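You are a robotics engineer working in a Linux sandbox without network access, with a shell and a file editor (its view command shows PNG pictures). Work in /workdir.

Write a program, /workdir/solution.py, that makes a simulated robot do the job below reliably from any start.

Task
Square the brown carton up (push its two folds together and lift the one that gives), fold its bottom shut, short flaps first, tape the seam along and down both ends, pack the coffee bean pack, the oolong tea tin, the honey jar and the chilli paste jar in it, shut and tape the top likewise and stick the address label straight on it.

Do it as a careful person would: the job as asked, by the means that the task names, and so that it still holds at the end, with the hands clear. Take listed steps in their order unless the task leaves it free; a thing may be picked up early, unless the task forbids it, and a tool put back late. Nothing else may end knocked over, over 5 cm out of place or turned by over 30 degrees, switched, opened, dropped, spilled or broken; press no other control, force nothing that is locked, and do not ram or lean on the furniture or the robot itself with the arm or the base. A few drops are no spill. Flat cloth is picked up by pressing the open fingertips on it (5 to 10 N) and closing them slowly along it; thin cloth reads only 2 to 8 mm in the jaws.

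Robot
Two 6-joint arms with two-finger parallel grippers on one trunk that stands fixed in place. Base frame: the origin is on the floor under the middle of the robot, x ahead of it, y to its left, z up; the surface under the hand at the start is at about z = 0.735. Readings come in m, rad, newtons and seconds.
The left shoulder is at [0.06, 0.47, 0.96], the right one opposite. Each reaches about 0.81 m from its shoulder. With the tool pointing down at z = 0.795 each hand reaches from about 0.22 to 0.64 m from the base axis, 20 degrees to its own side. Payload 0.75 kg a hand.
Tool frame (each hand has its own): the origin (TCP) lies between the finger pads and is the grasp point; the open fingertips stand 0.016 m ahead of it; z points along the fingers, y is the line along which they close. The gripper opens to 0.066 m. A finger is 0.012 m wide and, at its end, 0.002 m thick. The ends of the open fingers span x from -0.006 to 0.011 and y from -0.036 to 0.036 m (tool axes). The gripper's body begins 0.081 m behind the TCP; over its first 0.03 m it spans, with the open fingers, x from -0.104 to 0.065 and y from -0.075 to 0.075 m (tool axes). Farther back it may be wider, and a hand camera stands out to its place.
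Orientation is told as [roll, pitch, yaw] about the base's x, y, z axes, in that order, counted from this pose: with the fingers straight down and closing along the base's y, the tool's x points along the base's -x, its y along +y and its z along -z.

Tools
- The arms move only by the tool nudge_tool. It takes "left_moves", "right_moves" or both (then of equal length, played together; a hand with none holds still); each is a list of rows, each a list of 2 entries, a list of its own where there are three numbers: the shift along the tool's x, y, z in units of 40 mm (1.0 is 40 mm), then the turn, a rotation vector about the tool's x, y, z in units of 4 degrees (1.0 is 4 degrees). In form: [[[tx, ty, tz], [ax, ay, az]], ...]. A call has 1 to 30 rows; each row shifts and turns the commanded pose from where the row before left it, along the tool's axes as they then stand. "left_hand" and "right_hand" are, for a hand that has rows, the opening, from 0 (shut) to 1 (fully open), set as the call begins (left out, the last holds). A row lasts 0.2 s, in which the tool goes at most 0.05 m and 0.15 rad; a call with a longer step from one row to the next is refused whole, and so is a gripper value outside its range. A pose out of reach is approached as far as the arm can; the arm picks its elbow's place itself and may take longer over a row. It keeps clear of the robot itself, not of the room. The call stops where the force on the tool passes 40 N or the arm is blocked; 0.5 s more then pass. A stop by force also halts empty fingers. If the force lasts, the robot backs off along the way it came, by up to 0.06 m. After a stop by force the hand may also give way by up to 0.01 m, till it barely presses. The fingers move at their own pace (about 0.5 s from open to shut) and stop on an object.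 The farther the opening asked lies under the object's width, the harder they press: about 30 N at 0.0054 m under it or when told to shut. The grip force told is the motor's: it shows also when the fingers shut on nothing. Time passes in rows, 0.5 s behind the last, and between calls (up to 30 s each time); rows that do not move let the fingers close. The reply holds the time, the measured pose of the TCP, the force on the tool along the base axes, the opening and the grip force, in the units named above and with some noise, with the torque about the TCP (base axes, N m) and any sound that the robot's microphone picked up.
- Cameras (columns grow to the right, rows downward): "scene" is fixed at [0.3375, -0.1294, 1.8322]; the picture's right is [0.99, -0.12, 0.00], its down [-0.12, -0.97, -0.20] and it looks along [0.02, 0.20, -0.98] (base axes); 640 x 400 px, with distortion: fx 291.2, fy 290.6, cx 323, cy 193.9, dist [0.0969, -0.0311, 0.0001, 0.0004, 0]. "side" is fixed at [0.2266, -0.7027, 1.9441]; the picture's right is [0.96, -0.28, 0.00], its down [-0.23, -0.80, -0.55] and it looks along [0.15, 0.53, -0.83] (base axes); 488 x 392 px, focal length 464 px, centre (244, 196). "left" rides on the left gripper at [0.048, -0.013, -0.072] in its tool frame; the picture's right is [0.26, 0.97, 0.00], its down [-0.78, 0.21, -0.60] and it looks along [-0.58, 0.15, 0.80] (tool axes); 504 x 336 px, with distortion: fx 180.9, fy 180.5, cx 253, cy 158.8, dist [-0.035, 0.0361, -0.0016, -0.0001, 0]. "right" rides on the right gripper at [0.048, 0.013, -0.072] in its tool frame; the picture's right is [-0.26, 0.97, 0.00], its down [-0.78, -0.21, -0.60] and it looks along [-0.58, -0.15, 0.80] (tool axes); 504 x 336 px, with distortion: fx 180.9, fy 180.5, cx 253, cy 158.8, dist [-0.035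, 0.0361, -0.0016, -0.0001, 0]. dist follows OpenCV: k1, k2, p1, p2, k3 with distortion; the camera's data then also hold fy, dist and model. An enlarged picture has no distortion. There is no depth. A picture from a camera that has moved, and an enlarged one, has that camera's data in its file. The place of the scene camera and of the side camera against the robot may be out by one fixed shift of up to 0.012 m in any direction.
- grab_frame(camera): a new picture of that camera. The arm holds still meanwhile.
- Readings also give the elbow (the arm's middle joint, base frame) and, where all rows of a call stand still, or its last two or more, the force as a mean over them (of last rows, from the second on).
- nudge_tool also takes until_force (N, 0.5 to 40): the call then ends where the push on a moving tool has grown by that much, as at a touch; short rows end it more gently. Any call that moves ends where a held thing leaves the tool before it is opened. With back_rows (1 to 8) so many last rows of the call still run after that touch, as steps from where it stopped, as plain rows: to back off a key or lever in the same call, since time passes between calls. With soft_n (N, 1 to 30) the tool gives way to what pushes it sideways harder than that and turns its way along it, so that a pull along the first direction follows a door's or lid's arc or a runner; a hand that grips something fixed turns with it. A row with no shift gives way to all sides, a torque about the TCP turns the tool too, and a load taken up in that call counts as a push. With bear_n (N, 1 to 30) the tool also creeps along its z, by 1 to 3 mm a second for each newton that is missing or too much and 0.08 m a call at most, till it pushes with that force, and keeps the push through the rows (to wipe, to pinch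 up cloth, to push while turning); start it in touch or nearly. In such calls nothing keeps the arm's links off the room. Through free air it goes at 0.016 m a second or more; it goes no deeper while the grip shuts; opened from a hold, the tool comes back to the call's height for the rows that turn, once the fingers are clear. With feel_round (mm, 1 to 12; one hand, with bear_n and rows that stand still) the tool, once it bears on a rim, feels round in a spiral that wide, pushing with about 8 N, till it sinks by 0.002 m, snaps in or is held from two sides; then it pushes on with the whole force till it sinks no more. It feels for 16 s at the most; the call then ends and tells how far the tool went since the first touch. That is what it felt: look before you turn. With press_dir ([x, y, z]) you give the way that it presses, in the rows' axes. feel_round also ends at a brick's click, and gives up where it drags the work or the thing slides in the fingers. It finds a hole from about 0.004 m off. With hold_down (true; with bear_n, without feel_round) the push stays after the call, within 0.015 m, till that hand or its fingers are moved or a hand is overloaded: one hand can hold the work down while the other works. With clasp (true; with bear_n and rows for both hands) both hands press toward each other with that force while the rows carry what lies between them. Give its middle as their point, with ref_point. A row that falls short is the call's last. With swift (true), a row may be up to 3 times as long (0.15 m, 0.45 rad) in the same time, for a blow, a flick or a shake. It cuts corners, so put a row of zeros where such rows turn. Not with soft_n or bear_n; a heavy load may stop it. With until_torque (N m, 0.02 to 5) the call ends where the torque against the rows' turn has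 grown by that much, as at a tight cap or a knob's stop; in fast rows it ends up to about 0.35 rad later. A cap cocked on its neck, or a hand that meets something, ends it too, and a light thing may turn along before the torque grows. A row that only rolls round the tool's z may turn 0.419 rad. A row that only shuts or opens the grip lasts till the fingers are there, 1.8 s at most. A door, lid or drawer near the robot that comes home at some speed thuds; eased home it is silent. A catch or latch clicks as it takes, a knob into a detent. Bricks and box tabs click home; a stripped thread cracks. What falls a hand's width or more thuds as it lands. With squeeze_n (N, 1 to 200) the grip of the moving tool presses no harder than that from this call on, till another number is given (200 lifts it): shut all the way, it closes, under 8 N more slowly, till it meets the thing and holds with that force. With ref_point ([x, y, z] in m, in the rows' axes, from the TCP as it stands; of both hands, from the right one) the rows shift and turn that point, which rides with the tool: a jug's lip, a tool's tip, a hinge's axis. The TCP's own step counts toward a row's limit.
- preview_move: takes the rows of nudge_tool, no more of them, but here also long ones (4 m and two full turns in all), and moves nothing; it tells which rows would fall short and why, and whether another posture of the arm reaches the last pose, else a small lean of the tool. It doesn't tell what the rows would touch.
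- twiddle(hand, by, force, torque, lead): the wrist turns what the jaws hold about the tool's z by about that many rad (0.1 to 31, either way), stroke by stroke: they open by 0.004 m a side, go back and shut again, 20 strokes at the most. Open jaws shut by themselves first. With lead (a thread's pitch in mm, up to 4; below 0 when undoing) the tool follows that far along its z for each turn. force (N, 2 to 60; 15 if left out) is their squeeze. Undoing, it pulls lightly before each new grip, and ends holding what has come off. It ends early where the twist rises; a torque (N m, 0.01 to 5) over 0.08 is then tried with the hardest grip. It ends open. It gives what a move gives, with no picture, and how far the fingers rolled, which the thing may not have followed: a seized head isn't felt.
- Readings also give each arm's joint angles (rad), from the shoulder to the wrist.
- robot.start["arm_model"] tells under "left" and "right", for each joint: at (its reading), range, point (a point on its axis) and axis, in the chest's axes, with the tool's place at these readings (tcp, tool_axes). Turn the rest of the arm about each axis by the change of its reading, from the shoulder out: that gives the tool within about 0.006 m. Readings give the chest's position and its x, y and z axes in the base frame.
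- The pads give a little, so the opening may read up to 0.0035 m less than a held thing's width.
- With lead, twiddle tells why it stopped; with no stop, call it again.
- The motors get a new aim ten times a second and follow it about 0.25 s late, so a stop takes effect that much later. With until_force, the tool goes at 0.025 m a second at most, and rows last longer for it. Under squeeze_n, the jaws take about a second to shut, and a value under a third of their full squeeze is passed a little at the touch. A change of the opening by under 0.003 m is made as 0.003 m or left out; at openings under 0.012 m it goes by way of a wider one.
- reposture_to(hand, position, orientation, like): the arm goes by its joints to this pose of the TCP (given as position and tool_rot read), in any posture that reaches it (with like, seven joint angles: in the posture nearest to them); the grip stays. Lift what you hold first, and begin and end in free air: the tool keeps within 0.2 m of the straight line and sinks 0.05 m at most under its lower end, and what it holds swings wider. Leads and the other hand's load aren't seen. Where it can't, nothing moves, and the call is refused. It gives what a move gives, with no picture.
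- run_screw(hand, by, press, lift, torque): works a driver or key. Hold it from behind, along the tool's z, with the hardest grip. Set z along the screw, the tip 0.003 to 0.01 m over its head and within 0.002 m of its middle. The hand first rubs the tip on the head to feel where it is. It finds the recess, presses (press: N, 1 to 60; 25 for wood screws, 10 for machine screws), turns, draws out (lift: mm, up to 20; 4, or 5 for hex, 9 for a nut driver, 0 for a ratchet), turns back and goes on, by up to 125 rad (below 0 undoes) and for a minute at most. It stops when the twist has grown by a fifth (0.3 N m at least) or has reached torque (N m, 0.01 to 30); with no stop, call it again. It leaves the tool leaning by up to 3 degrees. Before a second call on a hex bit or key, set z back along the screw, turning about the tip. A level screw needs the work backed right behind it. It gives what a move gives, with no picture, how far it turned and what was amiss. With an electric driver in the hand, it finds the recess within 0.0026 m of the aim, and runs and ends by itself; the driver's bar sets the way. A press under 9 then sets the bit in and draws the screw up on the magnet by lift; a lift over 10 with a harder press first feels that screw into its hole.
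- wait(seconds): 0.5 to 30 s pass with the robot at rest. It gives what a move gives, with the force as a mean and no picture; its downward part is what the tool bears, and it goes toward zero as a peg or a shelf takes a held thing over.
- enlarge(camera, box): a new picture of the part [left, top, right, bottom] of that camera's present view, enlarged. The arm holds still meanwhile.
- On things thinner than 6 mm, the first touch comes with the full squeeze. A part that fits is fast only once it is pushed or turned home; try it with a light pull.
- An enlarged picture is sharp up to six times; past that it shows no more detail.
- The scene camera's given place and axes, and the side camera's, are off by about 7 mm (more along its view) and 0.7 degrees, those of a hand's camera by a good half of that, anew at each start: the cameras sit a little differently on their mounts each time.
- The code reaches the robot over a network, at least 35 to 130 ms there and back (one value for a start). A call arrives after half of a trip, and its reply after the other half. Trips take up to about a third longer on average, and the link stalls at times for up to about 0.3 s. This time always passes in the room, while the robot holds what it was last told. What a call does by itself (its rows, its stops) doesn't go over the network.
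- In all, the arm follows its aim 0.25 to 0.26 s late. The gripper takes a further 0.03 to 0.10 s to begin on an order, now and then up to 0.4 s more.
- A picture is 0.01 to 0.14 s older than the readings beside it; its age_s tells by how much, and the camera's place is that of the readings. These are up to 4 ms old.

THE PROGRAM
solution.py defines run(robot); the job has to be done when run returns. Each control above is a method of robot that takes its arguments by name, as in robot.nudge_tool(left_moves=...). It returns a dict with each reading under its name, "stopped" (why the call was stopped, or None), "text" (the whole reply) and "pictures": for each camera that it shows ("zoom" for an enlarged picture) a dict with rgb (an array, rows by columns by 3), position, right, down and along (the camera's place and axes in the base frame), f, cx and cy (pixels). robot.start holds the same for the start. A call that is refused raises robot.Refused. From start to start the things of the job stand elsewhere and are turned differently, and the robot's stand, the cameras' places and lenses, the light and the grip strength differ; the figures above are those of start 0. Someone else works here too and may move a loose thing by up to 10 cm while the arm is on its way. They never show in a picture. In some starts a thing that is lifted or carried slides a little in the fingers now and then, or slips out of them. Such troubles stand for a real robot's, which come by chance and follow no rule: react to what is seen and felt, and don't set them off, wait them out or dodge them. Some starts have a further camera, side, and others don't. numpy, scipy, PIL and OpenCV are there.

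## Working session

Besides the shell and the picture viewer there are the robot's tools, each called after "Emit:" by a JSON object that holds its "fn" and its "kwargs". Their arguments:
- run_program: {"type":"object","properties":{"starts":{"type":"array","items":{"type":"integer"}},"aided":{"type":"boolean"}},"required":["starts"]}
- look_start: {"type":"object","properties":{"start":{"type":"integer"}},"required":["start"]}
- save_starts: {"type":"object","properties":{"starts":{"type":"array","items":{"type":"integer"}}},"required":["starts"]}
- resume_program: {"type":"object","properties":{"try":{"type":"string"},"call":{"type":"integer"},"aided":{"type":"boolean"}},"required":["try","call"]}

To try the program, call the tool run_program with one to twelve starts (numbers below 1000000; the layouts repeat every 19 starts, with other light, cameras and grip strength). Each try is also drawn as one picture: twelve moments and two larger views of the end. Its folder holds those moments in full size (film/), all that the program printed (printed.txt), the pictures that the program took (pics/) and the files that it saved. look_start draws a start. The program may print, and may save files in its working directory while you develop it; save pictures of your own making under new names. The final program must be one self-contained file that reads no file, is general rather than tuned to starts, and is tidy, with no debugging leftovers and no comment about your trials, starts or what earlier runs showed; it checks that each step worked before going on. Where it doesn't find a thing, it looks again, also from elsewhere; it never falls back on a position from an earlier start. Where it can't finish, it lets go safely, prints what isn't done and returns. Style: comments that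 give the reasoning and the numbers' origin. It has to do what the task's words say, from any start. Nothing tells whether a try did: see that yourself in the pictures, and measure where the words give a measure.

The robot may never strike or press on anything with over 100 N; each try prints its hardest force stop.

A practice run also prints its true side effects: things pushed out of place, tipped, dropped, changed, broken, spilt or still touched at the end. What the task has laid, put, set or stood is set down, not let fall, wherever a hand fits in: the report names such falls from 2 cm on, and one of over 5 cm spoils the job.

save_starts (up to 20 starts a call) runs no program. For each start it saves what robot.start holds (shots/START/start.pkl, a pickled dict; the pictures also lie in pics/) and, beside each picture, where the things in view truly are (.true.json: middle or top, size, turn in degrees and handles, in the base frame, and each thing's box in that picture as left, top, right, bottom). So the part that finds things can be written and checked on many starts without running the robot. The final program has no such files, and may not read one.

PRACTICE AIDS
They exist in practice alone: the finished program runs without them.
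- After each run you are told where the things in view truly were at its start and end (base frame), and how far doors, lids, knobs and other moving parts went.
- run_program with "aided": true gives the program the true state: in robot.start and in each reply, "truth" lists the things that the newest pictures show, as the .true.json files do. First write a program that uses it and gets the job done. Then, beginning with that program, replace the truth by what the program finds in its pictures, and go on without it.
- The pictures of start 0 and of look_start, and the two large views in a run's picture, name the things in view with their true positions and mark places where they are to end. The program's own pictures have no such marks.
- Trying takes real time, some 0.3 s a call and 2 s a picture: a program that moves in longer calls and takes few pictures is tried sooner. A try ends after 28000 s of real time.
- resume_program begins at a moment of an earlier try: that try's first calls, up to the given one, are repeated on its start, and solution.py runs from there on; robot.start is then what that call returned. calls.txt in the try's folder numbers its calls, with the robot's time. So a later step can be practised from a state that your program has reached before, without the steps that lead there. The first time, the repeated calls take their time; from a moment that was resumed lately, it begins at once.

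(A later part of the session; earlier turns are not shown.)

Emit:
{"fn": "run_program", "kwargs": {"starts": [0,2,3,6,9,16], "aided": true}}

```text
start 0: the program ran to its end; ended at 271 s after 184 calls; force stops 0; side effects: none; picture: runs/099_start0/film.png
truly, at the start (base frame, m): brown carton middle [0.418, 0.085, 0.737], turned -91.0 degrees; coffee bean pack middle [0.379, 0.392, 0.779], turned 102.0 degrees; brown carton inside top [0.373, 0.085, 0.813], turned -91.0 degrees; oolong tea tin middle [0.36, 0.48, 0.776], turned 102.0 degrees; honey jar middle [0.467, 0.41, 0.771], turned 102.0 degrees; chilli paste jar middle [0.448, 0.498, 0.765], turned 102.0 degrees; address label middle [0.444, -0.406, 0.81], turned -90.0 degrees; flat produce tray middle [0.413, 0.445, 0.742], turned 102.0 degrees; brown carton back bottom flap middle [0.327, -0.064, 0.746], turned to 0.0 degrees (shut 90.0, open 0.0); brown carton front bottom flap middle [0.329, 0.086, 0.737], turned to 0.0 degrees (shut 90.0, open 0.0); brown carton back wall middle [0.416, -0.065, 0.746], turned to 178.0 degrees (shut 90.0, open 0.0); brown carton left bottom flap middle [0.334, 0.121, 0.743], turned to 0.0 degrees (shut 90.0, open 0.0); brown carton left wall middle [0.419, 0.12, 0.743], turned to 2.0 degrees (shut 90.0, open 0.0); brown carton back top flap middle [0.504, -0.067, 0.746], turned to 0.0 degrees (shut 90.0, open 0.0); brown carton front top flap middle [0.507, 0.083, 0.737], turned to 0.0 degrees (shut 90.0, open 0.0); brown carton left top flap middle [0.504, 0.118, 0.743], turned to 0.0 degrees (shut 90.0, open 0.0)
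truly, at the end (base frame, m): brown carton middle [0.337, 0.012, 0.861], turned -88.0 degrees; coffee bean pack middle [0.379, 0.392, 0.779], turned 102.0 degrees; brown carton inside top [0.414, 0.015, 0.906], turned -88.0 degrees; oolong tea tin middle [0.36, 0.48, 0.776], turned 102.0 degrees; honey jar middle [0.467, 0.41, 0.771], turned 102.0 degrees; chilli paste jar middle [0.448, 0.498, 0.765], turned 102.0 degrees; address label middle [0.444, -0.406, 0.81], turned -90.0 degrees; brown carton front bottom flap middle [0.368, 0.013, 0.935], turned to 52.3 degrees (shut 90.0, open 0.0); brown carton back bottom flap middle [0.464, 0.013, 0.939], turned to 45.5 degrees (shut 90.0, open 0.0); brown carton left bottom flap middle [0.41, 0.087, 0.909], turned to 88.4 degrees (shut 90.0, open 0.0); brown carton right bottom flap middle [0.418, -0.061, 0.909], turned to 88.1 degrees (shut 90.0, open 0.0); brown carton left wall middle [0.41, 0.125, 0.861], turned to 88.2 degrees (shut 90.0, open 0.0); brown carton right wall middle [0.419, -0.099, 0.861], turned to 88.2 degrees (shut 90.0, open 0.0); brown carton back wall middle [0.491, 0.014, 0.861], turned to 91.8 degrees (shut 90.0, open 0.0); brown carton front top flap middle [0.339, 0.012, 0.773], turned to 1.9 degrees (shut 90.0, open 0.0); brown carton left top flap middle [0.41, 0.125, 0.777], turned to 0.2 degrees (shut 90.0, open 0.0)
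truly, parts that move: brown carton back bottom flap turns from 90 (shut) to 0 (open) degrees: 0 at the start, -4.3 to 90.3 on the way, 45.5 at the end; brown carton front bottom flap turns from 90 (shut) to 0 (open) degrees: 0 at the start, -2.1 to 90.3 on the way, 52.3 at the end; brown carton back wall turns from 90 (shut) to 0 (open) degrees: 178 at the start, 45 to 178 on the way, 91.8 at the end; brown carton left bottom flap turns from 90 (shut) to 0 (open) degrees: 0 at the start, -0.9 to 92.5 on the way, 88.4 at the end; brown carton left wall turns from 90 (shut) to 0 (open) degrees: 2 at the start, 2 to 135 on the way, 88.2 at the end; brown carton back top flap turns from 90 (shut) to 0 (open) degrees: 0 at the start, 0 to 1.5 on the way, 0.8 at the end; brown carton front top flap turns from 90 (shut) to 0 (open) degrees: 0 at the start, -2.1 to 2.3 on the way, 1.9 at the end; brown carton left top flap turns from 90 (shut) to 0 (open) degrees: 0 at the start, 0 to 0.2 on the way, 0.2 at the end

start 2: the program ran to its end; ended at 206 s after 137 calls; force stops 0; side effects: none; picture: runs/099_start2/film.png
truly, at the start (base frame, m): brown carton middle [0.421, 0.072, 0.737], turned -95.0 degrees; coffee bean pack middle [0.436, 0.263, 0.779], turned 171.0 degrees; brown carton inside top [0.377, 0.076, 0.813], turned -95.0 degrees; oolong tea tin middle [0.347, 0.278, 0.776], turned 171.0 degrees; honey jar middle [0.451, 0.352, 0.771], turned 171.0 degrees; chilli paste jar middle [0.362, 0.367, 0.765], turned 171.0 degrees; address label middle [0.444, -0.406, 0.81], turned -90.0 degrees; brown carton back bottom flap middle [0.319, -0.069, 0.746], turned to 0.0 degrees (shut 90.0, open 0.0); brown carton back wall middle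 [0.408, -0.077, 0.746], turned to 178.0 degrees (shut 90.0, open 0.0); brown carton front bottom flap middle [0.333, 0.08, 0.737], turned to 0.0 degrees (shut 90.0, open 0.0); brown carton back top flap middle [0.496, -0.086, 0.746], turned to 0.0 degrees (shut 90.0, open 0.0); brown carton left bottom flap middle [0.34, 0.115, 0.743], turned to 0.0 degrees (shut 90.0, open 0.0); brown carton left wall middle [0.425, 0.107, 0.743], turned to 2.0 degrees (shut 90.0, open 0.0); brown carton front top flap middle [0.51, 0.064, 0.737], turned to 0.0 degrees (shut 90.0, open 0.0); brown carton left top flap middle [0.509, 0.099, 0.743], turned to 0.0 degrees (shut 90.0, open 0.0); red tape gun middle [0.455, -0.261, 0.764], turned 1.0 degrees
truly, at the end (base frame, m): coffee bean pack middle [0.436, 0.263, 0.779], turned 171.0 degrees; brown carton inside top [0.391, -0.036, 0.813], turned -102.0 degrees; oolong tea tin middle [0.347, 0.278, 0.776], turned 171.0 degrees; honey jar middle [0.451, 0.352, 0.771], turned 171.0 degrees; chilli paste jar middle [0.362, 0.367, 0.765], turned 171.0 degrees; address label middle [0.444, -0.406, 0.81], turned -90.0 degrees
truly, parts that move: brown carton back bottom flap turns from 90 (shut) to 0 (open) degrees: 0 at the start, 0 to 0.5 on the way, 0.5 at the end; brown carton back wall turns from 90 (shut) to 0 (open) degrees: 178 at the start, 45 to 178 on the way, 100 at the end; brown carton front bottom flap turns from 90 (shut) to 0 (open) degrees: 0 at the start, 0 to 0 on the way, 0 at the end; brown carton back top flap turns from 90 (shut) to 0 (open) degrees: 0 at the start, -0.3 to 0.1 on the way, 0.1 at the end; brown carton left bottom flap turns from 90 (shut) to 0 (open) degrees: 0 at the start, 0 to 0 on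 the way, 0 at the end; brown carton left wall turns from 90 (shut) to 0 (open) degrees: 2 at the start, 2 to 135 on the way, 80 at the end; brown carton front top flap turns from 90 (shut) to 0 (open) degrees: 0 at the start, 0 to 0.6 on the way, 0.6 at the end; brown carton left top flap turns from 90 (shut) to 0 (open) degrees: 0 at the start, 0 to 0 on the way, 0 at the end

start 3: the program ran to its end; ended at 287 s after 191 calls; force stops 0; side effects: none; picture: runs/099_start3/film.png
truly, at the start (base frame, m): brown carton middle [0.373, 0.016, 0.737], turned -91.0 degrees; coffee bean pack middle [0.516, 0.232, 0.779], turned -172.0 degrees; brown carton inside top [0.329, 0.017, 0.813], turned -91.0 degrees; oolong tea tin middle [0.427, 0.219, 0.776], turned -172.0 degrees; honey jar middle [0.503, 0.321, 0.771], turned -172.0 degrees; chilli paste jar middle [0.414, 0.308, 0.765], turned -172.0 degrees; address label middle [0.394, -0.456, 0.81], turned -90.0 degrees; brown carton back wall middle [0.37, -0.133, 0.746], turned to 178.0 degrees (shut 90.0, open 0.0); brown carton back bottom flap middle [0.282, -0.132, 0.746], turned to 0.0 degrees (shut 90.0, open 0.0); brown carton left wall middle [0.374, 0.051, 0.743], turned to 2.0 degrees (shut 90.0, open 0.0); brown carton front bottom flap middle [0.285, 0.018, 0.737], turned to 0.0 degrees (shut 90.0, open 0.0); brown carton back top flap middle [0.459, -0.135, 0.746], turned to 0.0 degrees (shut 90.0, open 0.0); brown carton left bottom flap middle [0.289, 0.053, 0.743], turned to 0.0 degrees (shut 90.0, open 0.0); brown carton front top flap middle [0.462, 0.015, 0.737], turned to 0.0 degrees (shut 90.0, open 0.0); brown carton left top flap middle [0.459, 0.05, 0.743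], turned to 0.0 degrees (shut 90.0, open 0.0); flat produce tray middle [0.465, 0.27, 0.742], turned -172.0 degrees
truly, at the end (base frame, m): brown carton middle [0.324, -0.016, 0.861], turned -86.0 degrees; coffee bean pack middle [0.516, 0.232, 0.779], turned -172.0 degrees; brown carton inside top [0.401, -0.011, 0.906], turned -86.0 degrees; oolong tea tin middle [0.427, 0.219, 0.776], turned -172.0 degrees; honey jar middle [0.503, 0.321, 0.771], turned -172.0 degrees; chilli paste jar middle [0.414, 0.308, 0.765], turned -172.0 degrees; address label middle [0.394, -0.456, 0.81], turned -90.0 degrees; brown carton front bottom flap middle [0.354, -0.014, 0.936], turned to 52.1 degrees (shut 90.0, open 0.0); brown carton back bottom flap middle [0.451, -0.01, 0.939], turned to 45.2 degrees (shut 90.0, open 0.0); brown carton left bottom flap middle [0.395, 0.061, 0.91], turned to 88.0 degrees (shut 90.0, open 0.0); brown carton right bottom flap middle [0.407, -0.086, 0.91], turned to 87.7 degrees (shut 90.0, open 0.0); brown carton left wall middle [0.393, 0.099, 0.861], turned to 88.7 degrees (shut 90.0, open 0.0); brown carton right wall middle [0.409, -0.124, 0.861], turned to 88.7 degrees (shut 90.0, open 0.0); brown carton back wall middle [0.478, -0.008, 0.861], turned to 91.3 degrees (shut 90.0, open 0.0); brown carton left top flap middle [0.393, 0.099, 0.777], turned to 0.0 degrees (shut 90.0, open 0.0); brown carton front top flap middle [0.325, -0.016, 0.773], turned to 0.5 degrees (shut 90.0, open 0.0)
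truly, parts that move: brown carton back wall turns from 90 (shut) to 0 (open) degrees: 178 at the start, 45 to 178 on the way, 91.3 at the end; brown carton back bottom flap turns from 90 (shut) to 0 (open) degrees: 0 at the start, -3.4 to 90.3 on the way, 45.2 at the end; brown carton left wall turns from 90 (shut) to 0 (open) degrees: 2 at the start, 2 to 135 on the way, 88.7 at the end; brown carton front bottom flap turns from 90 (shut) to 0 (open) degrees: 0 at the start, -1.6 to 90.3 on the way, 52.1 at the end; brown carton back top flap turns from 90 (shut) to 0 (open) degrees: 0 at the start, 0 to 0.3 on the way, 0.3 at the end; brown carton left bottom flap turns from 90 (shut) to 0 (open) degrees: 0 at the start, -10.5 to 92.2 on the way, 88 at the end; brown carton front top flap turns from 90 (shut) to 0 (open) degrees: 0 at the start, -0.4 to 2.9 on the way, 0.5 at the end; brown carton left top flap turns from 90 (shut) to 0 (open) degrees: 0 at the start, 0 to 0 on the way, 0 at the end

start 6: the program ran to its end; ended at 433 s after 314 calls; force stops 0; side effects: none; picture: runs/099_start6/film.png
truly, at the start (base frame, m): brown carton middle [0.445, 0.229, 0.737], turned -90.0 degrees; coffee bean pack middle [0.482, 0.45, 0.779], turned -158.0 degrees; brown carton inside top [0.4, 0.229, 0.813], turned -90.0 degrees; oolong tea tin middle [0.399, 0.417, 0.776], turned -158.0 degrees; honey jar middle [0.449, 0.533, 0.771], turned -158.0 degrees; chilli paste jar middle [0.366, 0.5, 0.765], turned -158.0 degrees; address label middle [0.444, -0.256, 0.81], turned -90.0 degrees; flat produce tray middle [0.424, 0.475, 0.742], turned -158.0 degrees; label feeder middle [0.47, -0.256, 0.772], turned -90.0 degrees; brown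 carton left bottom flap middle [0.36, 0.264, 0.743], turned to 0.0 degrees (shut 90.0, open 0.0); brown carton left wall middle [0.445, 0.264, 0.743], turned to 2.0 degrees (shut 90.0, open 0.0); brown carton front bottom flap middle [0.356, 0.229, 0.737], turned to 0.0 degrees (shut 90.0, open 0.0); brown carton left top flap middle [0.53, 0.264, 0.743], turned to 0.0 degrees (shut 90.0, open 0.0)
truly, at the end (base frame, m): brown carton middle [0.373, 0.197, 0.737], turned -71.0 degrees; coffee bean pack middle [0.482, 0.45, 0.779], turned -158.0 degrees; brown carton inside top [0.331, 0.183, 0.813], turned -71.0 degrees; oolong tea tin middle [0.399, 0.417, 0.776], turned -158.0 degrees; honey jar middle [0.449, 0.533, 0.771], turned -158.0 degrees; chilli paste jar middle [0.366, 0.5, 0.765], turned -158.0 degrees; address label middle [0.444, -0.256, 0.81], turned -90.0 degrees
truly, parts that move: brown carton left bottom flap turns from 90 (shut) to 0 (open) degrees: 0 at the start, 0 to 0.2 on the way, 0.2 at the end; brown carton left wall turns from 90 (shut) to 0 (open) degrees: 2 at the start, 2 to 58.4 on the way, 15.4 at the end; brown carton front bottom flap turns from 90 (shut) to 0 (open) degrees: 0 at the start, 0 to 0 on the way, 0 at the end; brown carton left top flap turns from 90 (shut) to 0 (open) degrees: 0 at the start, 0 to 0 on the way, 0 at the end; brown carton front top flap turns from 90 (shut) to 0 (open) degrees: 0 at the start, 0 to 0 on the way, 0 at the end; brown carton back wall turns from 90 (shut) to 0 (open) degrees: 178 at the start, 121.6 to 178 on the way, 164.7 at the end; brown carton back bottom flap turns from 90 (shut) to 0 (open) degrees: 0 at the start, 0 to 0 on the way, 0 at the end; brown carton back top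 flap turns from 90 (shut) to 0 (open) degrees: 0 at the start, 0 to 0 on the way, 0 at the end

start 9: the program ran to its end; ended at 150 s after 106 calls; force stops 0; side effects: none; picture: runs/099_start9/film.png
truly, at the start (base frame, m): brown carton middle [0.475, 0.043, 0.737], turned -84.0 degrees; coffee bean pack middle [0.486, 0.291, 0.779], turned 117.0 degrees; brown carton inside top [0.431, 0.038, 0.813], turned -84.0 degrees; oolong tea tin middle [0.445, 0.371, 0.776], turned 117.0 degrees; honey jar middle [0.566, 0.332, 0.771], turned 117.0 degrees; chilli paste jar middle [0.525, 0.412, 0.765], turned 117.0 degrees; address label middle [0.494, -0.456, 0.81], turned -90.0 degrees; flat produce tray middle [0.505, 0.351, 0.742], turned 117.0 degrees; brown carton left bottom flap middle [0.387, 0.069, 0.743], turned to 0.0 degrees (shut 90.0, open 0.0); brown carton left wall middle [0.472, 0.078, 0.743], turned to 2.0 degrees (shut 90.0, open 0.0); brown carton back bottom flap middle [0.402, -0.116, 0.746], turned to 0.0 degrees (shut 90.0, open 0.0); brown carton left top flap middle [0.556, 0.086, 0.743], turned to 0.0 degrees (shut 90.0, open 0.0); brown carton front bottom flap middle [0.387, 0.034, 0.737], turned to 0.0 degrees (shut 90.0, open 0.0); brown carton front top flap middle [0.564, 0.052, 0.737], turned to 0.0 degrees (shut 90.0, open 0.0); brown carton back wall middle [0.491, -0.106, 0.746], turned to 178.0 degrees (shut 90.0, open 0.0); brown carton back top flap middle [0.579, -0.097, 0.746], turned to 0.0 degrees (shut 90.0, open 0.0)
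truly, at the end (base frame, m): brown carton middle [0.469, -0.045, 0.737], turned -82.0 degrees; coffee bean pack middle [0.486, 0.291, 0.779], turned 117.0 degrees; brown carton inside top [0.425, -0.051, 0.813], turned -82.0 degrees; oolong tea tin middle [0.445, 0.371, 0.776], turned 117.0 degrees; honey jar middle [0.566, 0.332, 0.771], turned 117.0 degrees; chilli paste jar middle [0.525, 0.412, 0.765], turned 117.0 degrees; address label middle [0.494, -0.456, 0.81], turned -90.0 degrees
truly, parts that move: brown carton left bottom flap turns from 90 (shut) to 0 (open) degrees: 0 at the start, 0 to 3.8 on the way, 1.4 at the end; brown carton left wall turns from 90 (shut) to 0 (open) degrees: 2 at the start, 2 to 135 on the way, 135 at the end; brown carton back bottom flap turns from 90 (shut) to 0 (open) degrees: 0 at the start, 0 to 0 on the way, 0 at the end; brown carton left top flap turns from 90 (shut) to 0 (open) degrees: 0 at the start, 0 to 0 on the way, 0 at the end; brown carton front bottom flap turns from 90 (shut) to 0 (open) degrees: 0 at the start, 0 to 1.3 on the way, 1.3 at the end; brown carton front top flap turns from 90 (shut) to 0 (open) degrees: 0 at the start, 0 to 0 on the way, 0 at the end; brown carton back wall turns from 90 (shut) to 0 (open) degrees: 178 at the start, 45 to 178 on the way, 97.2 at the end; brown carton back top flap turns from 90 (shut) to 0 (open) degrees: 0 at the start, 0 to 0 on the way, 0 at the end

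start 16: the program ran to its end; ended at 305 s after 190 calls; force stops 0; side effects: none; picture: runs/099_start16/film.png
truly, at the start (base frame, m): brown carton middle [0.42, 0.117, 0.737], turned -93.0 degrees; coffee bean pack middle [0.439, 0.409, 0.779], turned 16.0 degrees; brown carton inside top [0.375, 0.12, 0.813], turned -93.0 degrees; oolong tea tin middle [0.526, 0.434, 0.776], turned 16.0 degrees; honey jar middle [0.464, 0.322, 0.771], turned 16.0 degrees; chilli paste jar middle [0.551, 0.347, 0.765], turned 16.0 degrees; address label middle [0.444, -0.356, 0.81], turned -90.0 degrees; brown carton back bottom flap middle [0.323, -0.027, 0.746], turned to 0.0 degrees (shut 90.0, open 0.0); brown carton left bottom flap middle [0.337, 0.157, 0.743], turned to 0.0 degrees (shut 90.0, open 0.0); brown carton back wall middle [0.412, -0.032, 0.746], turned to 178.0 degrees (shut 90.0, open 0.0); brown carton left wall middle [0.422, 0.153, 0.743], turned to 2.0 degrees (shut 90.0, open 0.0); brown carton front bottom flap middle [0.331, 0.122, 0.737], turned to 0.0 degrees (shut 90.0, open 0.0); flat produce tray middle [0.495, 0.378, 0.742], turned 16.0 degrees; brown carton left top flap middle [0.506, 0.148, 0.743], turned to 0.0 degrees (shut 90.0, open 0.0); brown carton back top flap middle [0.5, -0.037, 0.746], turned to 0.0 degrees (shut 90.0, open 0.0); brown carton front top flap middle [0.508, 0.113, 0.737], turned to 0.0 degrees (shut 90.0, open 0.0)
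truly, at the end (base frame, m): brown carton middle [0.33, 0.009, 0.861], turned -89.0 degrees; coffee bean pack middle [0.439, 0.409, 0.779], turned 16.0 degrees; brown carton inside top [0.407, 0.011, 0.906], turned -89.0 degrees; oolong tea tin middle [0.526, 0.434, 0.776], turned 16.0 degrees; honey jar middle [0.464, 0.322, 0.771], turned 16.0 degrees; chilli paste jar middle [0.551, 0.347, 0.765], turned 16.0 degrees; address label middle [0.444, -0.356, 0.81], turned -90.0 degrees; brown carton front bottom flap middle [0.361, 0.01, 0.935], turned to 52.7 degrees (shut 90.0, open 0.0); brown carton back bottom flap middle [0.457, 0.006, 0.939], turned to 45.8 degrees (shut 90.0, open 0.0); brown carton left bottom flap middle [0.404, 0.082, 0.909], turned to 88.7 degrees (shut 90.0, open 0.0); brown carton right bottom flap middle [0.41, -0.066, 0.909], turned to 88.5 degrees (shut 90.0, open 0.0); brown carton left wall middle [0.405, 0.12, 0.861], turned to 87.7 degrees (shut 90.0, open 0.0); brown carton back wall middle [0.484, 0.007, 0.861], turned to 92.3 degrees (shut 90.0, open 0.0); brown carton left top flap middle [0.405, 0.119, 0.777], turned to 1.1 degrees (shut 90.0, open 0.0); brown carton front top flap middle [0.33, 0.009, 0.773], turned to 0.1 degrees (shut 90.0, open 0.0); brown carton right top flap middle [0.409, -0.103, 0.777], turned to 1.4 degrees (shut 90.0, open 0.0)
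truly, parts that move: brown carton back bottom flap turns from 90 (shut) to 0 (open) degrees: 0 at the start, -3.6 to 90.3 on the way, 45.8 at the end; brown carton left bottom flap turns from 90 (shut) to 0 (open) degrees: 0 at the start, -1.2 to 100.4 on the way, 88.7 at the end; brown carton back wall turns from 90 (shut) to 0 (open) degrees: 178 at the start, 45 to 178 on the way, 92.3 at the end; brown carton left wall turns from 90 (shut) to 0 (open) degrees: 2 at the start, 2 to 135 on the way, 87.7 at the end; brown carton front bottom flap turns from 90 (shut) to 0 (open) degrees: 0 at the start, -1.7 to 90.3 on the way, 52.7 at the end; brown carton left top flap turns from 90 (shut) to 0 (open) degrees: 0 at the start, 0 to 1.7 on the way, 1.1 at the end; brown carton back top flap turns from 90 (shut) to 0 (open) degrees: 0 at the start, 0 to 2.2 on the way, 2 at the end; brown carton front top flap turns from 90 (shut) to 0 (open) degrees: 0 at the start, -0.7 to 1.4 on the way, 0.1 at the end
```

```bash
cd /workdir && cat S && C=190 X="FIT\|SLIDE\|MORE" ./S 099 square 60 2 6 9
```

```text
#!/bin/bash
# S RUN FROMSTEP N start... : condensed logs
r=$1; f=$2; n=$3; shift 3
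for s in "$@"; do echo == $s; sed -n "/STEP $f/,\$p" runs/${r}_start$s/log.txt | grep -v "^CK\|CHOICE.* 1.0 \|LOOK${X:+\|$X}" | sed 's/up \[0 0 0 0\] low \[0 0 0 0\]//; s/low \[0 0 0 0\]//; s/array//g; s/  */ /g; s/\[ /[/g; s/(\[/[/g; s/\])/]/g' | cut -c1-${C:-160} | head -$n; done
== 2
STEP square
 CHOICE squeeze the folds 0.29 (0.03, 0, 1)
 SET [1.4 -1.5] 378.0 [-0.2 0.1 -0. ] [0.4 -0.1 -0.5] [3. -1. -0.] [2. 1. -1.]
 FLAT 366.7 [3.9 4.4 0.2] [1.4 -4.1 -0.5] [5. 3. 4.] [1. -3. 0.]
 PUSH 12 1.6 362.7 [5.8 9.2 0.1] [0.1 -10.9 -5.2] [-3. 11. 5.] [-3. -11. -2.]
 > #86 20: [0.362 -0.018 0.76 ] yaw -12.5 tilt 90 skew 75 [6 9 0] [0 -11 -6] [0.0659, 0.0659]
 > #88 60: [0.371 -0.013 0.801] yaw -12.4 tilt 90 skew 35 [5 7 -3] [3 -6 -2] [0.0659, 0.0659]
 CARTON [0.361 -0.018 0.76 ] yaw -12.6 tilt 90 skew 72 off [9 -3 0]
 CARTON [0.361 -0.018 0.76 ] yaw -12.6 tilt 90 skew 72 off [0 0 0]
 CHOICE open the carton out 0.71 ((0.06), 0.03, 1, 20, 12)
 > #115 85: [0.374 -0.007 0.813] yaw -11.7 tilt 90 skew 10 [8 9 -3] [5 -4 3] [0.0659, 0.0407]
 > #117 99: [0.377 0.011 0.813] yaw -11.5 tilt 90 skew -5 [7 11 -7] [9 -1 16] [0.0659, 0.0422]
 > #119 42: [0.377 0.013 0.813] yaw -11.5 tilt 90 skew -9 [6 10 -6] [7 4 16] [0.0659, 0.0659]
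 > #122 alone: [0.377 0.013 0.813] yaw -11.5 tilt 90 skew -9 [0 -3 -12] [7 4 16] [0.0659, 0.0659]
 > #124 137: [0.386 0.055 0.792] yaw -11.3 tilt 90 skew -45 [-1 -2 -11] [4 1 8] [0.0659, 0.0659]
 CARTON [0.378 -0.036 0.813] yaw -11.6 tilt 90 skew 3 off [1 18 0]
STEP line1
Traceback (most recent call last):
 File "/workdir/x/full.py", line 2100, in go
 try: step()
 ~~~~^^
 File "/workdir/x/full.py", line 1468, in line_up
 self.eyes.look("carton")
 ~~~~~~~~~~~~~~^^^^^^^^^^
 File "/workdir/x/full.py", line 2046, in look
 true=s.carton_truth(s.record('look',name,s.carton_view())); d=(true.top[0]-s.carton.top[0]*1000
 File "/workdir/x/full.py", line 2033, in carton_truth
 t=T['brown carton']; R=rot_z(wrap(t['yaw']*DEG+np.pi/2,np.pi)); true=s.carton._replace(**lying_at((vec(*t['centre'][:2],TABLE)+R@Y*.111,R),s.carton.skew))
 ~^^^^^^^^^^^^^^^^
KeyError: 'brown carton'

TROUBLE line1 'brown carton'
 > #137 trouble: ? [-2 -1 -10] [-3 -4 -12] [0.0659, 0.0659]
== 6
STEP square
 SET [0. -2.6] 377.1 [1.6 0.4 0.6] [0.3 0.9 -0.2] [-0. 1. -2.] [3. 4. -3.]
 FLAT 367.1 [3.4 0.8 0.9] [7.1 -8.6 -1.1] [0. 5. -2.] [4. -3. -2.]
 PUSH 12 -1.0 363.8 [-4. 2.4 1. ] [11.2 -16.9 -7.1] [-12. 13. 21.] [1. -10. -2.]
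 > #71 20: [0.345 0.124 0.76 ] yaw 14.7 tilt 91 skew 74 [-4 2 1] [11 -17 -8] [0.0655, 0.0659]
 > #73 60: [0.338 0.133 0.805] yaw 13.3 tilt 90 skew 32 [0 3 -2] [5 -6 1] [0.0659, 0.0659]
 CARTON [0.343 0.129 0.76 ] yaw 12.3 tilt 90 skew 72 off [3 -1 0]
 CARTON [0.343 0.129 0.76 ] yaw 12.3 tilt 90 skew 72 off [0 0 0]
 CHOICE open the carton out 0.57 ((0.105), -0.03, 1, 20, 12)
 > #97 85: [0.348 0.114 0.757] yaw 13.9 tilt 90 skew 76 [1 3 -2] [-2 0 -2] [0.0659, 0.04]
 > #99 99: [0.348 0.114 0.757] yaw 13.9 tilt 90 skew 76 [2 3 -2] [-1 -1 -2] [0.0659, 0.04]
 > #101 42: [0.348 0.114 0.757] yaw 13.9 tilt 90 skew 76 [2 3 -2] [0 -1 -2] [0.0659, 0.0659]
 > #104 alone: [0.347 0.114 0.757] yaw 14.3 tilt 90 skew 76 [0 -1 -5] [0 -3 -5] [0.0659, 0.0659]
 CARTON [0.347 0.119 0.769] yaw 14.3 tilt 90 skew 65 off [5 188 0]
 CARTON [0.347 0.119 0.769] yaw 14.3 tilt 90 skew 65 off [0 0 0]
 !! MOVED carton [0.013 0.011]
 CARTON [0.348 0.114 0.757] yaw 14.0 tilt 90 skew 76 off [1 -4 -12]
 CHOICE open the carton out 0.27 ((0.09), -0.03, 1, 20, 12)
 > #133 85: [0.349 0.115 0.759] yaw 14.8 tilt 90 skew 74 [3 1 0] [-2 -1 -1] [0.0659, 0.04]
 > #135 99: [0.349 0.115 0.759] yaw 14.8 tilt 90 skew 74 [3 0 0] [-3 -2 -4] [0.0659, 0.04]
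 > #137 42: [0.349 0.116 0.759] yaw 15.0 tilt 91 skew 74 [3 0 0] [-2 -2 -4] [0.0659, 0.0659]
 > #140 alone: [0.349 0.116 0.759] yaw 15.2 tilt 90 skew 74 [1 -4 -2] [-2 -4 -7] [0.0659, 0.0659]
 CARTON [0.348 0.119 0.769] yaw 15.3 tilt 90 skew 65 off [2 172 0]
 CARTON [0.348 0.119 0.769] yaw 15.3 tilt 90 skew 65 off [0 0 0]
 > #165 85: [0.349 0.113 0.758] yaw 15.4 tilt 90 skew 75 [4 1 -1] [-1 0 1] [0.0659, 0.04]
 > #167 99: [0.349 0.113 0.758] yaw 15.4 tilt 90 skew 75 [4 1 -1] [-1 -1 -2] [0.0659, 0.04]
 > #169 42: [0.349 0.113 0.758] yaw 15.6 tilt 91 skew 75 [3 1 -1] [-1 -1 -1] [0.0659, 0.0659]
 > #172 alone: [0.349 0.114 0.758] yaw 15.7 tilt 90 skew 75 [-2 -2 -5] [-1 -2 -4] [0.0659, 0.0659]
 CARTON [0.348 0.118 0.769] yaw 15.3 tilt 90 skew 65 off [0 171 0]
 CARTON [0.348 0.118 0.769] yaw 15.3 tilt 90 skew 65 off [0 0 0]
 !! MOVED carton [0.012 0.011]
 CARTON [0.349 0.113 0.758] yaw 15.4 tilt 91 skew 75 off [1 -5 -11]
 CHOICE open the carton out 0.26 ((0.09), -0.03, 1, 20, 25)
 > #202 85: [0.35 0.113 0.759] yaw 16.2 tilt 90 skew 75 [6 0 0] [-2 0 -3] [0.0659, 0.04]
 > #204 99: [0.35 0.113 0.759] yaw 16.2 tilt 90 skew 75 [4 -1 0] [-1 -1 -4] [0.0659, 0.04]
 > #206 42: [0.35 0.113 0.759] yaw 16.4 tilt 91 skew 74 [3 -1 0] [0 -1 -5] [0.0659, 0.0659]
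 > #209 alone: [0.35 0.114 0.759] yaw 16.6 tilt 90 skew 75 [-6 -3 -3] [0 -3 -8] [0.0659, 0.0659]
 CARTON [0.349 0.117 0.769] yaw 16.3 tilt 90 skew 65 off [0 172 0]
 CARTON [0.349 0.117 0.769] yaw 16.3 tilt 90 skew 65 off [0 0 0]
 > #235 85: [0.351 0.112 0.759] yaw 16.4 tilt 90 skew 75 [3 -1 0] [-2 0 -3] [0.0659, 0.04]
 > #237 99: [0.351 0.112 0.758] yaw 16.6 tilt 91 skew 75 [3 -2 1] [0 -1 -4] [0.0659, 0.04]
 > #239 42: [0.351 0.112 0.758] yaw 16.6 tilt 91 skew 75 [2 -1 1] [-2 -1 -5] [0.0659, 0.0659]
 > #242 alone: [0.35 0.112 0.758] yaw 16.8 tilt 90 skew 75 [-5 -4 -3] [-2 -2 -7] [0.0659, 0.0659]
 CARTON [0.349 0.116 0.769] yaw 16.3 tilt 90 skew 65 off [0 171 0]
 CARTON [0.349 0.116 0.769] yaw 16.3 tilt 90 skew 65 off [0 0 0]
 > #268 85: [0.35 0.112 0.758] yaw 16.5 tilt 90 skew 75 [2 -1 0] [-1 -2 -1] [0.0659, 0.04]
 > #270 99: [0.35 0.112 0.758] yaw 16.7 tilt 91 skew 75 [2 -2 0] [0 -3 -3] [0.0659, 0.04]
 > #272 42: [0.35 0.112 0.758] yaw 16.7 tilt 91 skew 75 [2 -2 0] [0 -2 -4] [0.0659, 0.0659]
 > #275 alone: [0.35 0.112 0.758] yaw 16.8 tilt 90 skew 75 [-6 -3 -4] [0 -4 -6] [0.0659, 0.0659]
 CARTON [0.349 0.116 0.769] yaw 16.3 tilt 90 skew 65 off [0 172 0]
 CARTON [0.349 0.116 0.769] yaw 16.3 tilt 90 skew 65 off [0 0 0]
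 !! MOVED carton [0.012 0.011]
 CARTON [0.35 0.112 0.758] yaw 16.6 tilt 91 skew 75 off [2 -5 -11]
 CHOICE open the carton out -0.16 ((0.09), -0.03, 1, 20, 25)
 > #303 85: [0.353 0.107 0.759] yaw 18.2 tilt 90 skew 75 [3 -1 -1] [-2 -2 -1] [0.0659, 0.04]
 > #305 99: [0.353 0.107 0.759] yaw 18.2 tilt 90 skew 75 [3 -2 0] [-1 -3 -2] [0.0659, 0.04]
 > #307 42: [0.353 0.107 0.759] yaw 18.2 tilt 90 skew 75 [3 -2 0] [0 -4 -2] [0.0659, 0.0659]
 > #310 alone: [0.352 0.108 0.758] yaw 18.6 tilt 90 skew 75 [-5 -4 -6] [-1 -5 -5] [0.0659, 0.0659]
TROUBLE square the carton does not open
 > #314 trouble: ? [-6 -2 -4] [5 -3 -3] [0.0659, 0.0659]
== 9
STEP square
 CHOICE squeeze the folds 0.98 (0.03, -0.03, -1)
#42 t=60.0 r [0.452 -0.201 0.818] e[206 -329 249] r[32.2 -52.2 -79.2] F[-2.9 0.9 0. ] w0.0656 0.1 q[-0.11 0.24 1.68 -2.12 0. 0.29]
 !! ['begin', 'travel', 'swing'] ["right hand out of reach, approached as far as the arm can: row 30 (row 30: the arm can't take that pose from this posture; short by 0.009 m and 0.035 rad)"
#43 t=61.8 r [0.452 -0.201 0.818] e[-3 -2 -10] r[-1. 0.6 0.3] F[-3.7 -1.2 0.4] w0.0656 0.0 q[0.49 0.56 1.65 -2.79 -0.87 0.21]
 !! ['begin', 'travel', 'swing'] ['reposture']
 SET [1.3 -1.6] 378.4 [-0.4 0.2 0. ] [0.8 -0.2 0. ] [1. 0. 1.] [0. -0. -2.]
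 FLAT 367.5 [6.3 7.5 0.1] [1.6 -2.9 0.7] [2. 7. 9.] [2. -3. -2.]
 PUSH 12 3.4 366.3 [1.4 8.8 -1.9] [4.8 -15.5 -3.7] [-7. 12. 6.] [-1. -10. -2.]
 PUSH 17 4.5 363.2 [4. 12.4 -2.8] [5.9 -18.8 -4.6] [-5. 14. 6.] [-1. -12. -2.]
 > #55 20: [0.426 -0.036 0.76 ] yaw 4.9 tilt 90 skew 74 [5 12 -3] [6 -19 -5] [0.0659, 0.0659]
 > #57 60: [0.422 -0.027 0.802] yaw 4.7 tilt 90 skew 33 [3 7 -3] [2 -5 0] [0.0656, 0.0659]
 CARTON [0.422 -0.033 0.76 ] yaw 5.1 tilt 90 skew 72 off [4 0 0]
 CARTON [0.422 -0.033 0.76 ] yaw 5.1 tilt 90 skew 72 off [0 0 0]
 > #81 85: [0.417 -0.021 0.813] yaw 3.8 tilt 90 skew 8 up [0 0 3 0] [6 5 0] [5 -3 5] [0.0656, 0.0406]
 > #83 99: [0.415 -0.002 0.813] yaw 3.7 tilt 90 skew -8 up [0 0 4 0] [5 6 -3] [7 1 16] [0.0656, 0.0416]
 > #85 42: [0.414 0. 0.812] yaw 3.6 tilt 90 skew -14 up [0 0 3 0] [4 5 -2] [5 7 14] [0.0656, 0.0659]
 > #88 alone: [0.414 0. 0.812] yaw 3.4 tilt 90 skew -14 [-2 1 -8] [4 7 14] [0.0656, 0.0659]
 > #90 137: [0.41 0.042 0.792] yaw 3.6 tilt 90 skew -45 up [0 1 0 0] [-2 2 -7] [4 0 8] [0.0656, 0.0656]
 CARTON [0.414 -0.058 0.813] yaw 8.1 tilt 90 skew 3 off [-2 10 0]
STEP line1
 CARTON [0.414 -0.058 0.813] yaw 8.1 tilt 90 skew 3 off [0 0 0]
 CARTON [0.414 -0.058 0.813] yaw 8.1 tilt 90 skew 3 off [0 0 0]
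 CHOICE move the carton -0.4 None
WHY move the carton -9.02 (28, (1, 1)) | left no track [0.1, 0.04, 0.12, 0.11, 0.1, 0.08, 0.07, 0.06, 0.04, 0.03, 0.01, -9, -9] | right slack 0.09 @2/15 [0.3 1.1 0.6 1.2 1.2 1.5]
TROUBLE line1 there is no room or reach to move the carton
 > #106 trouble: ? [-2 3 -6] [1 0 -3] [0.0656, 0.0656]
```

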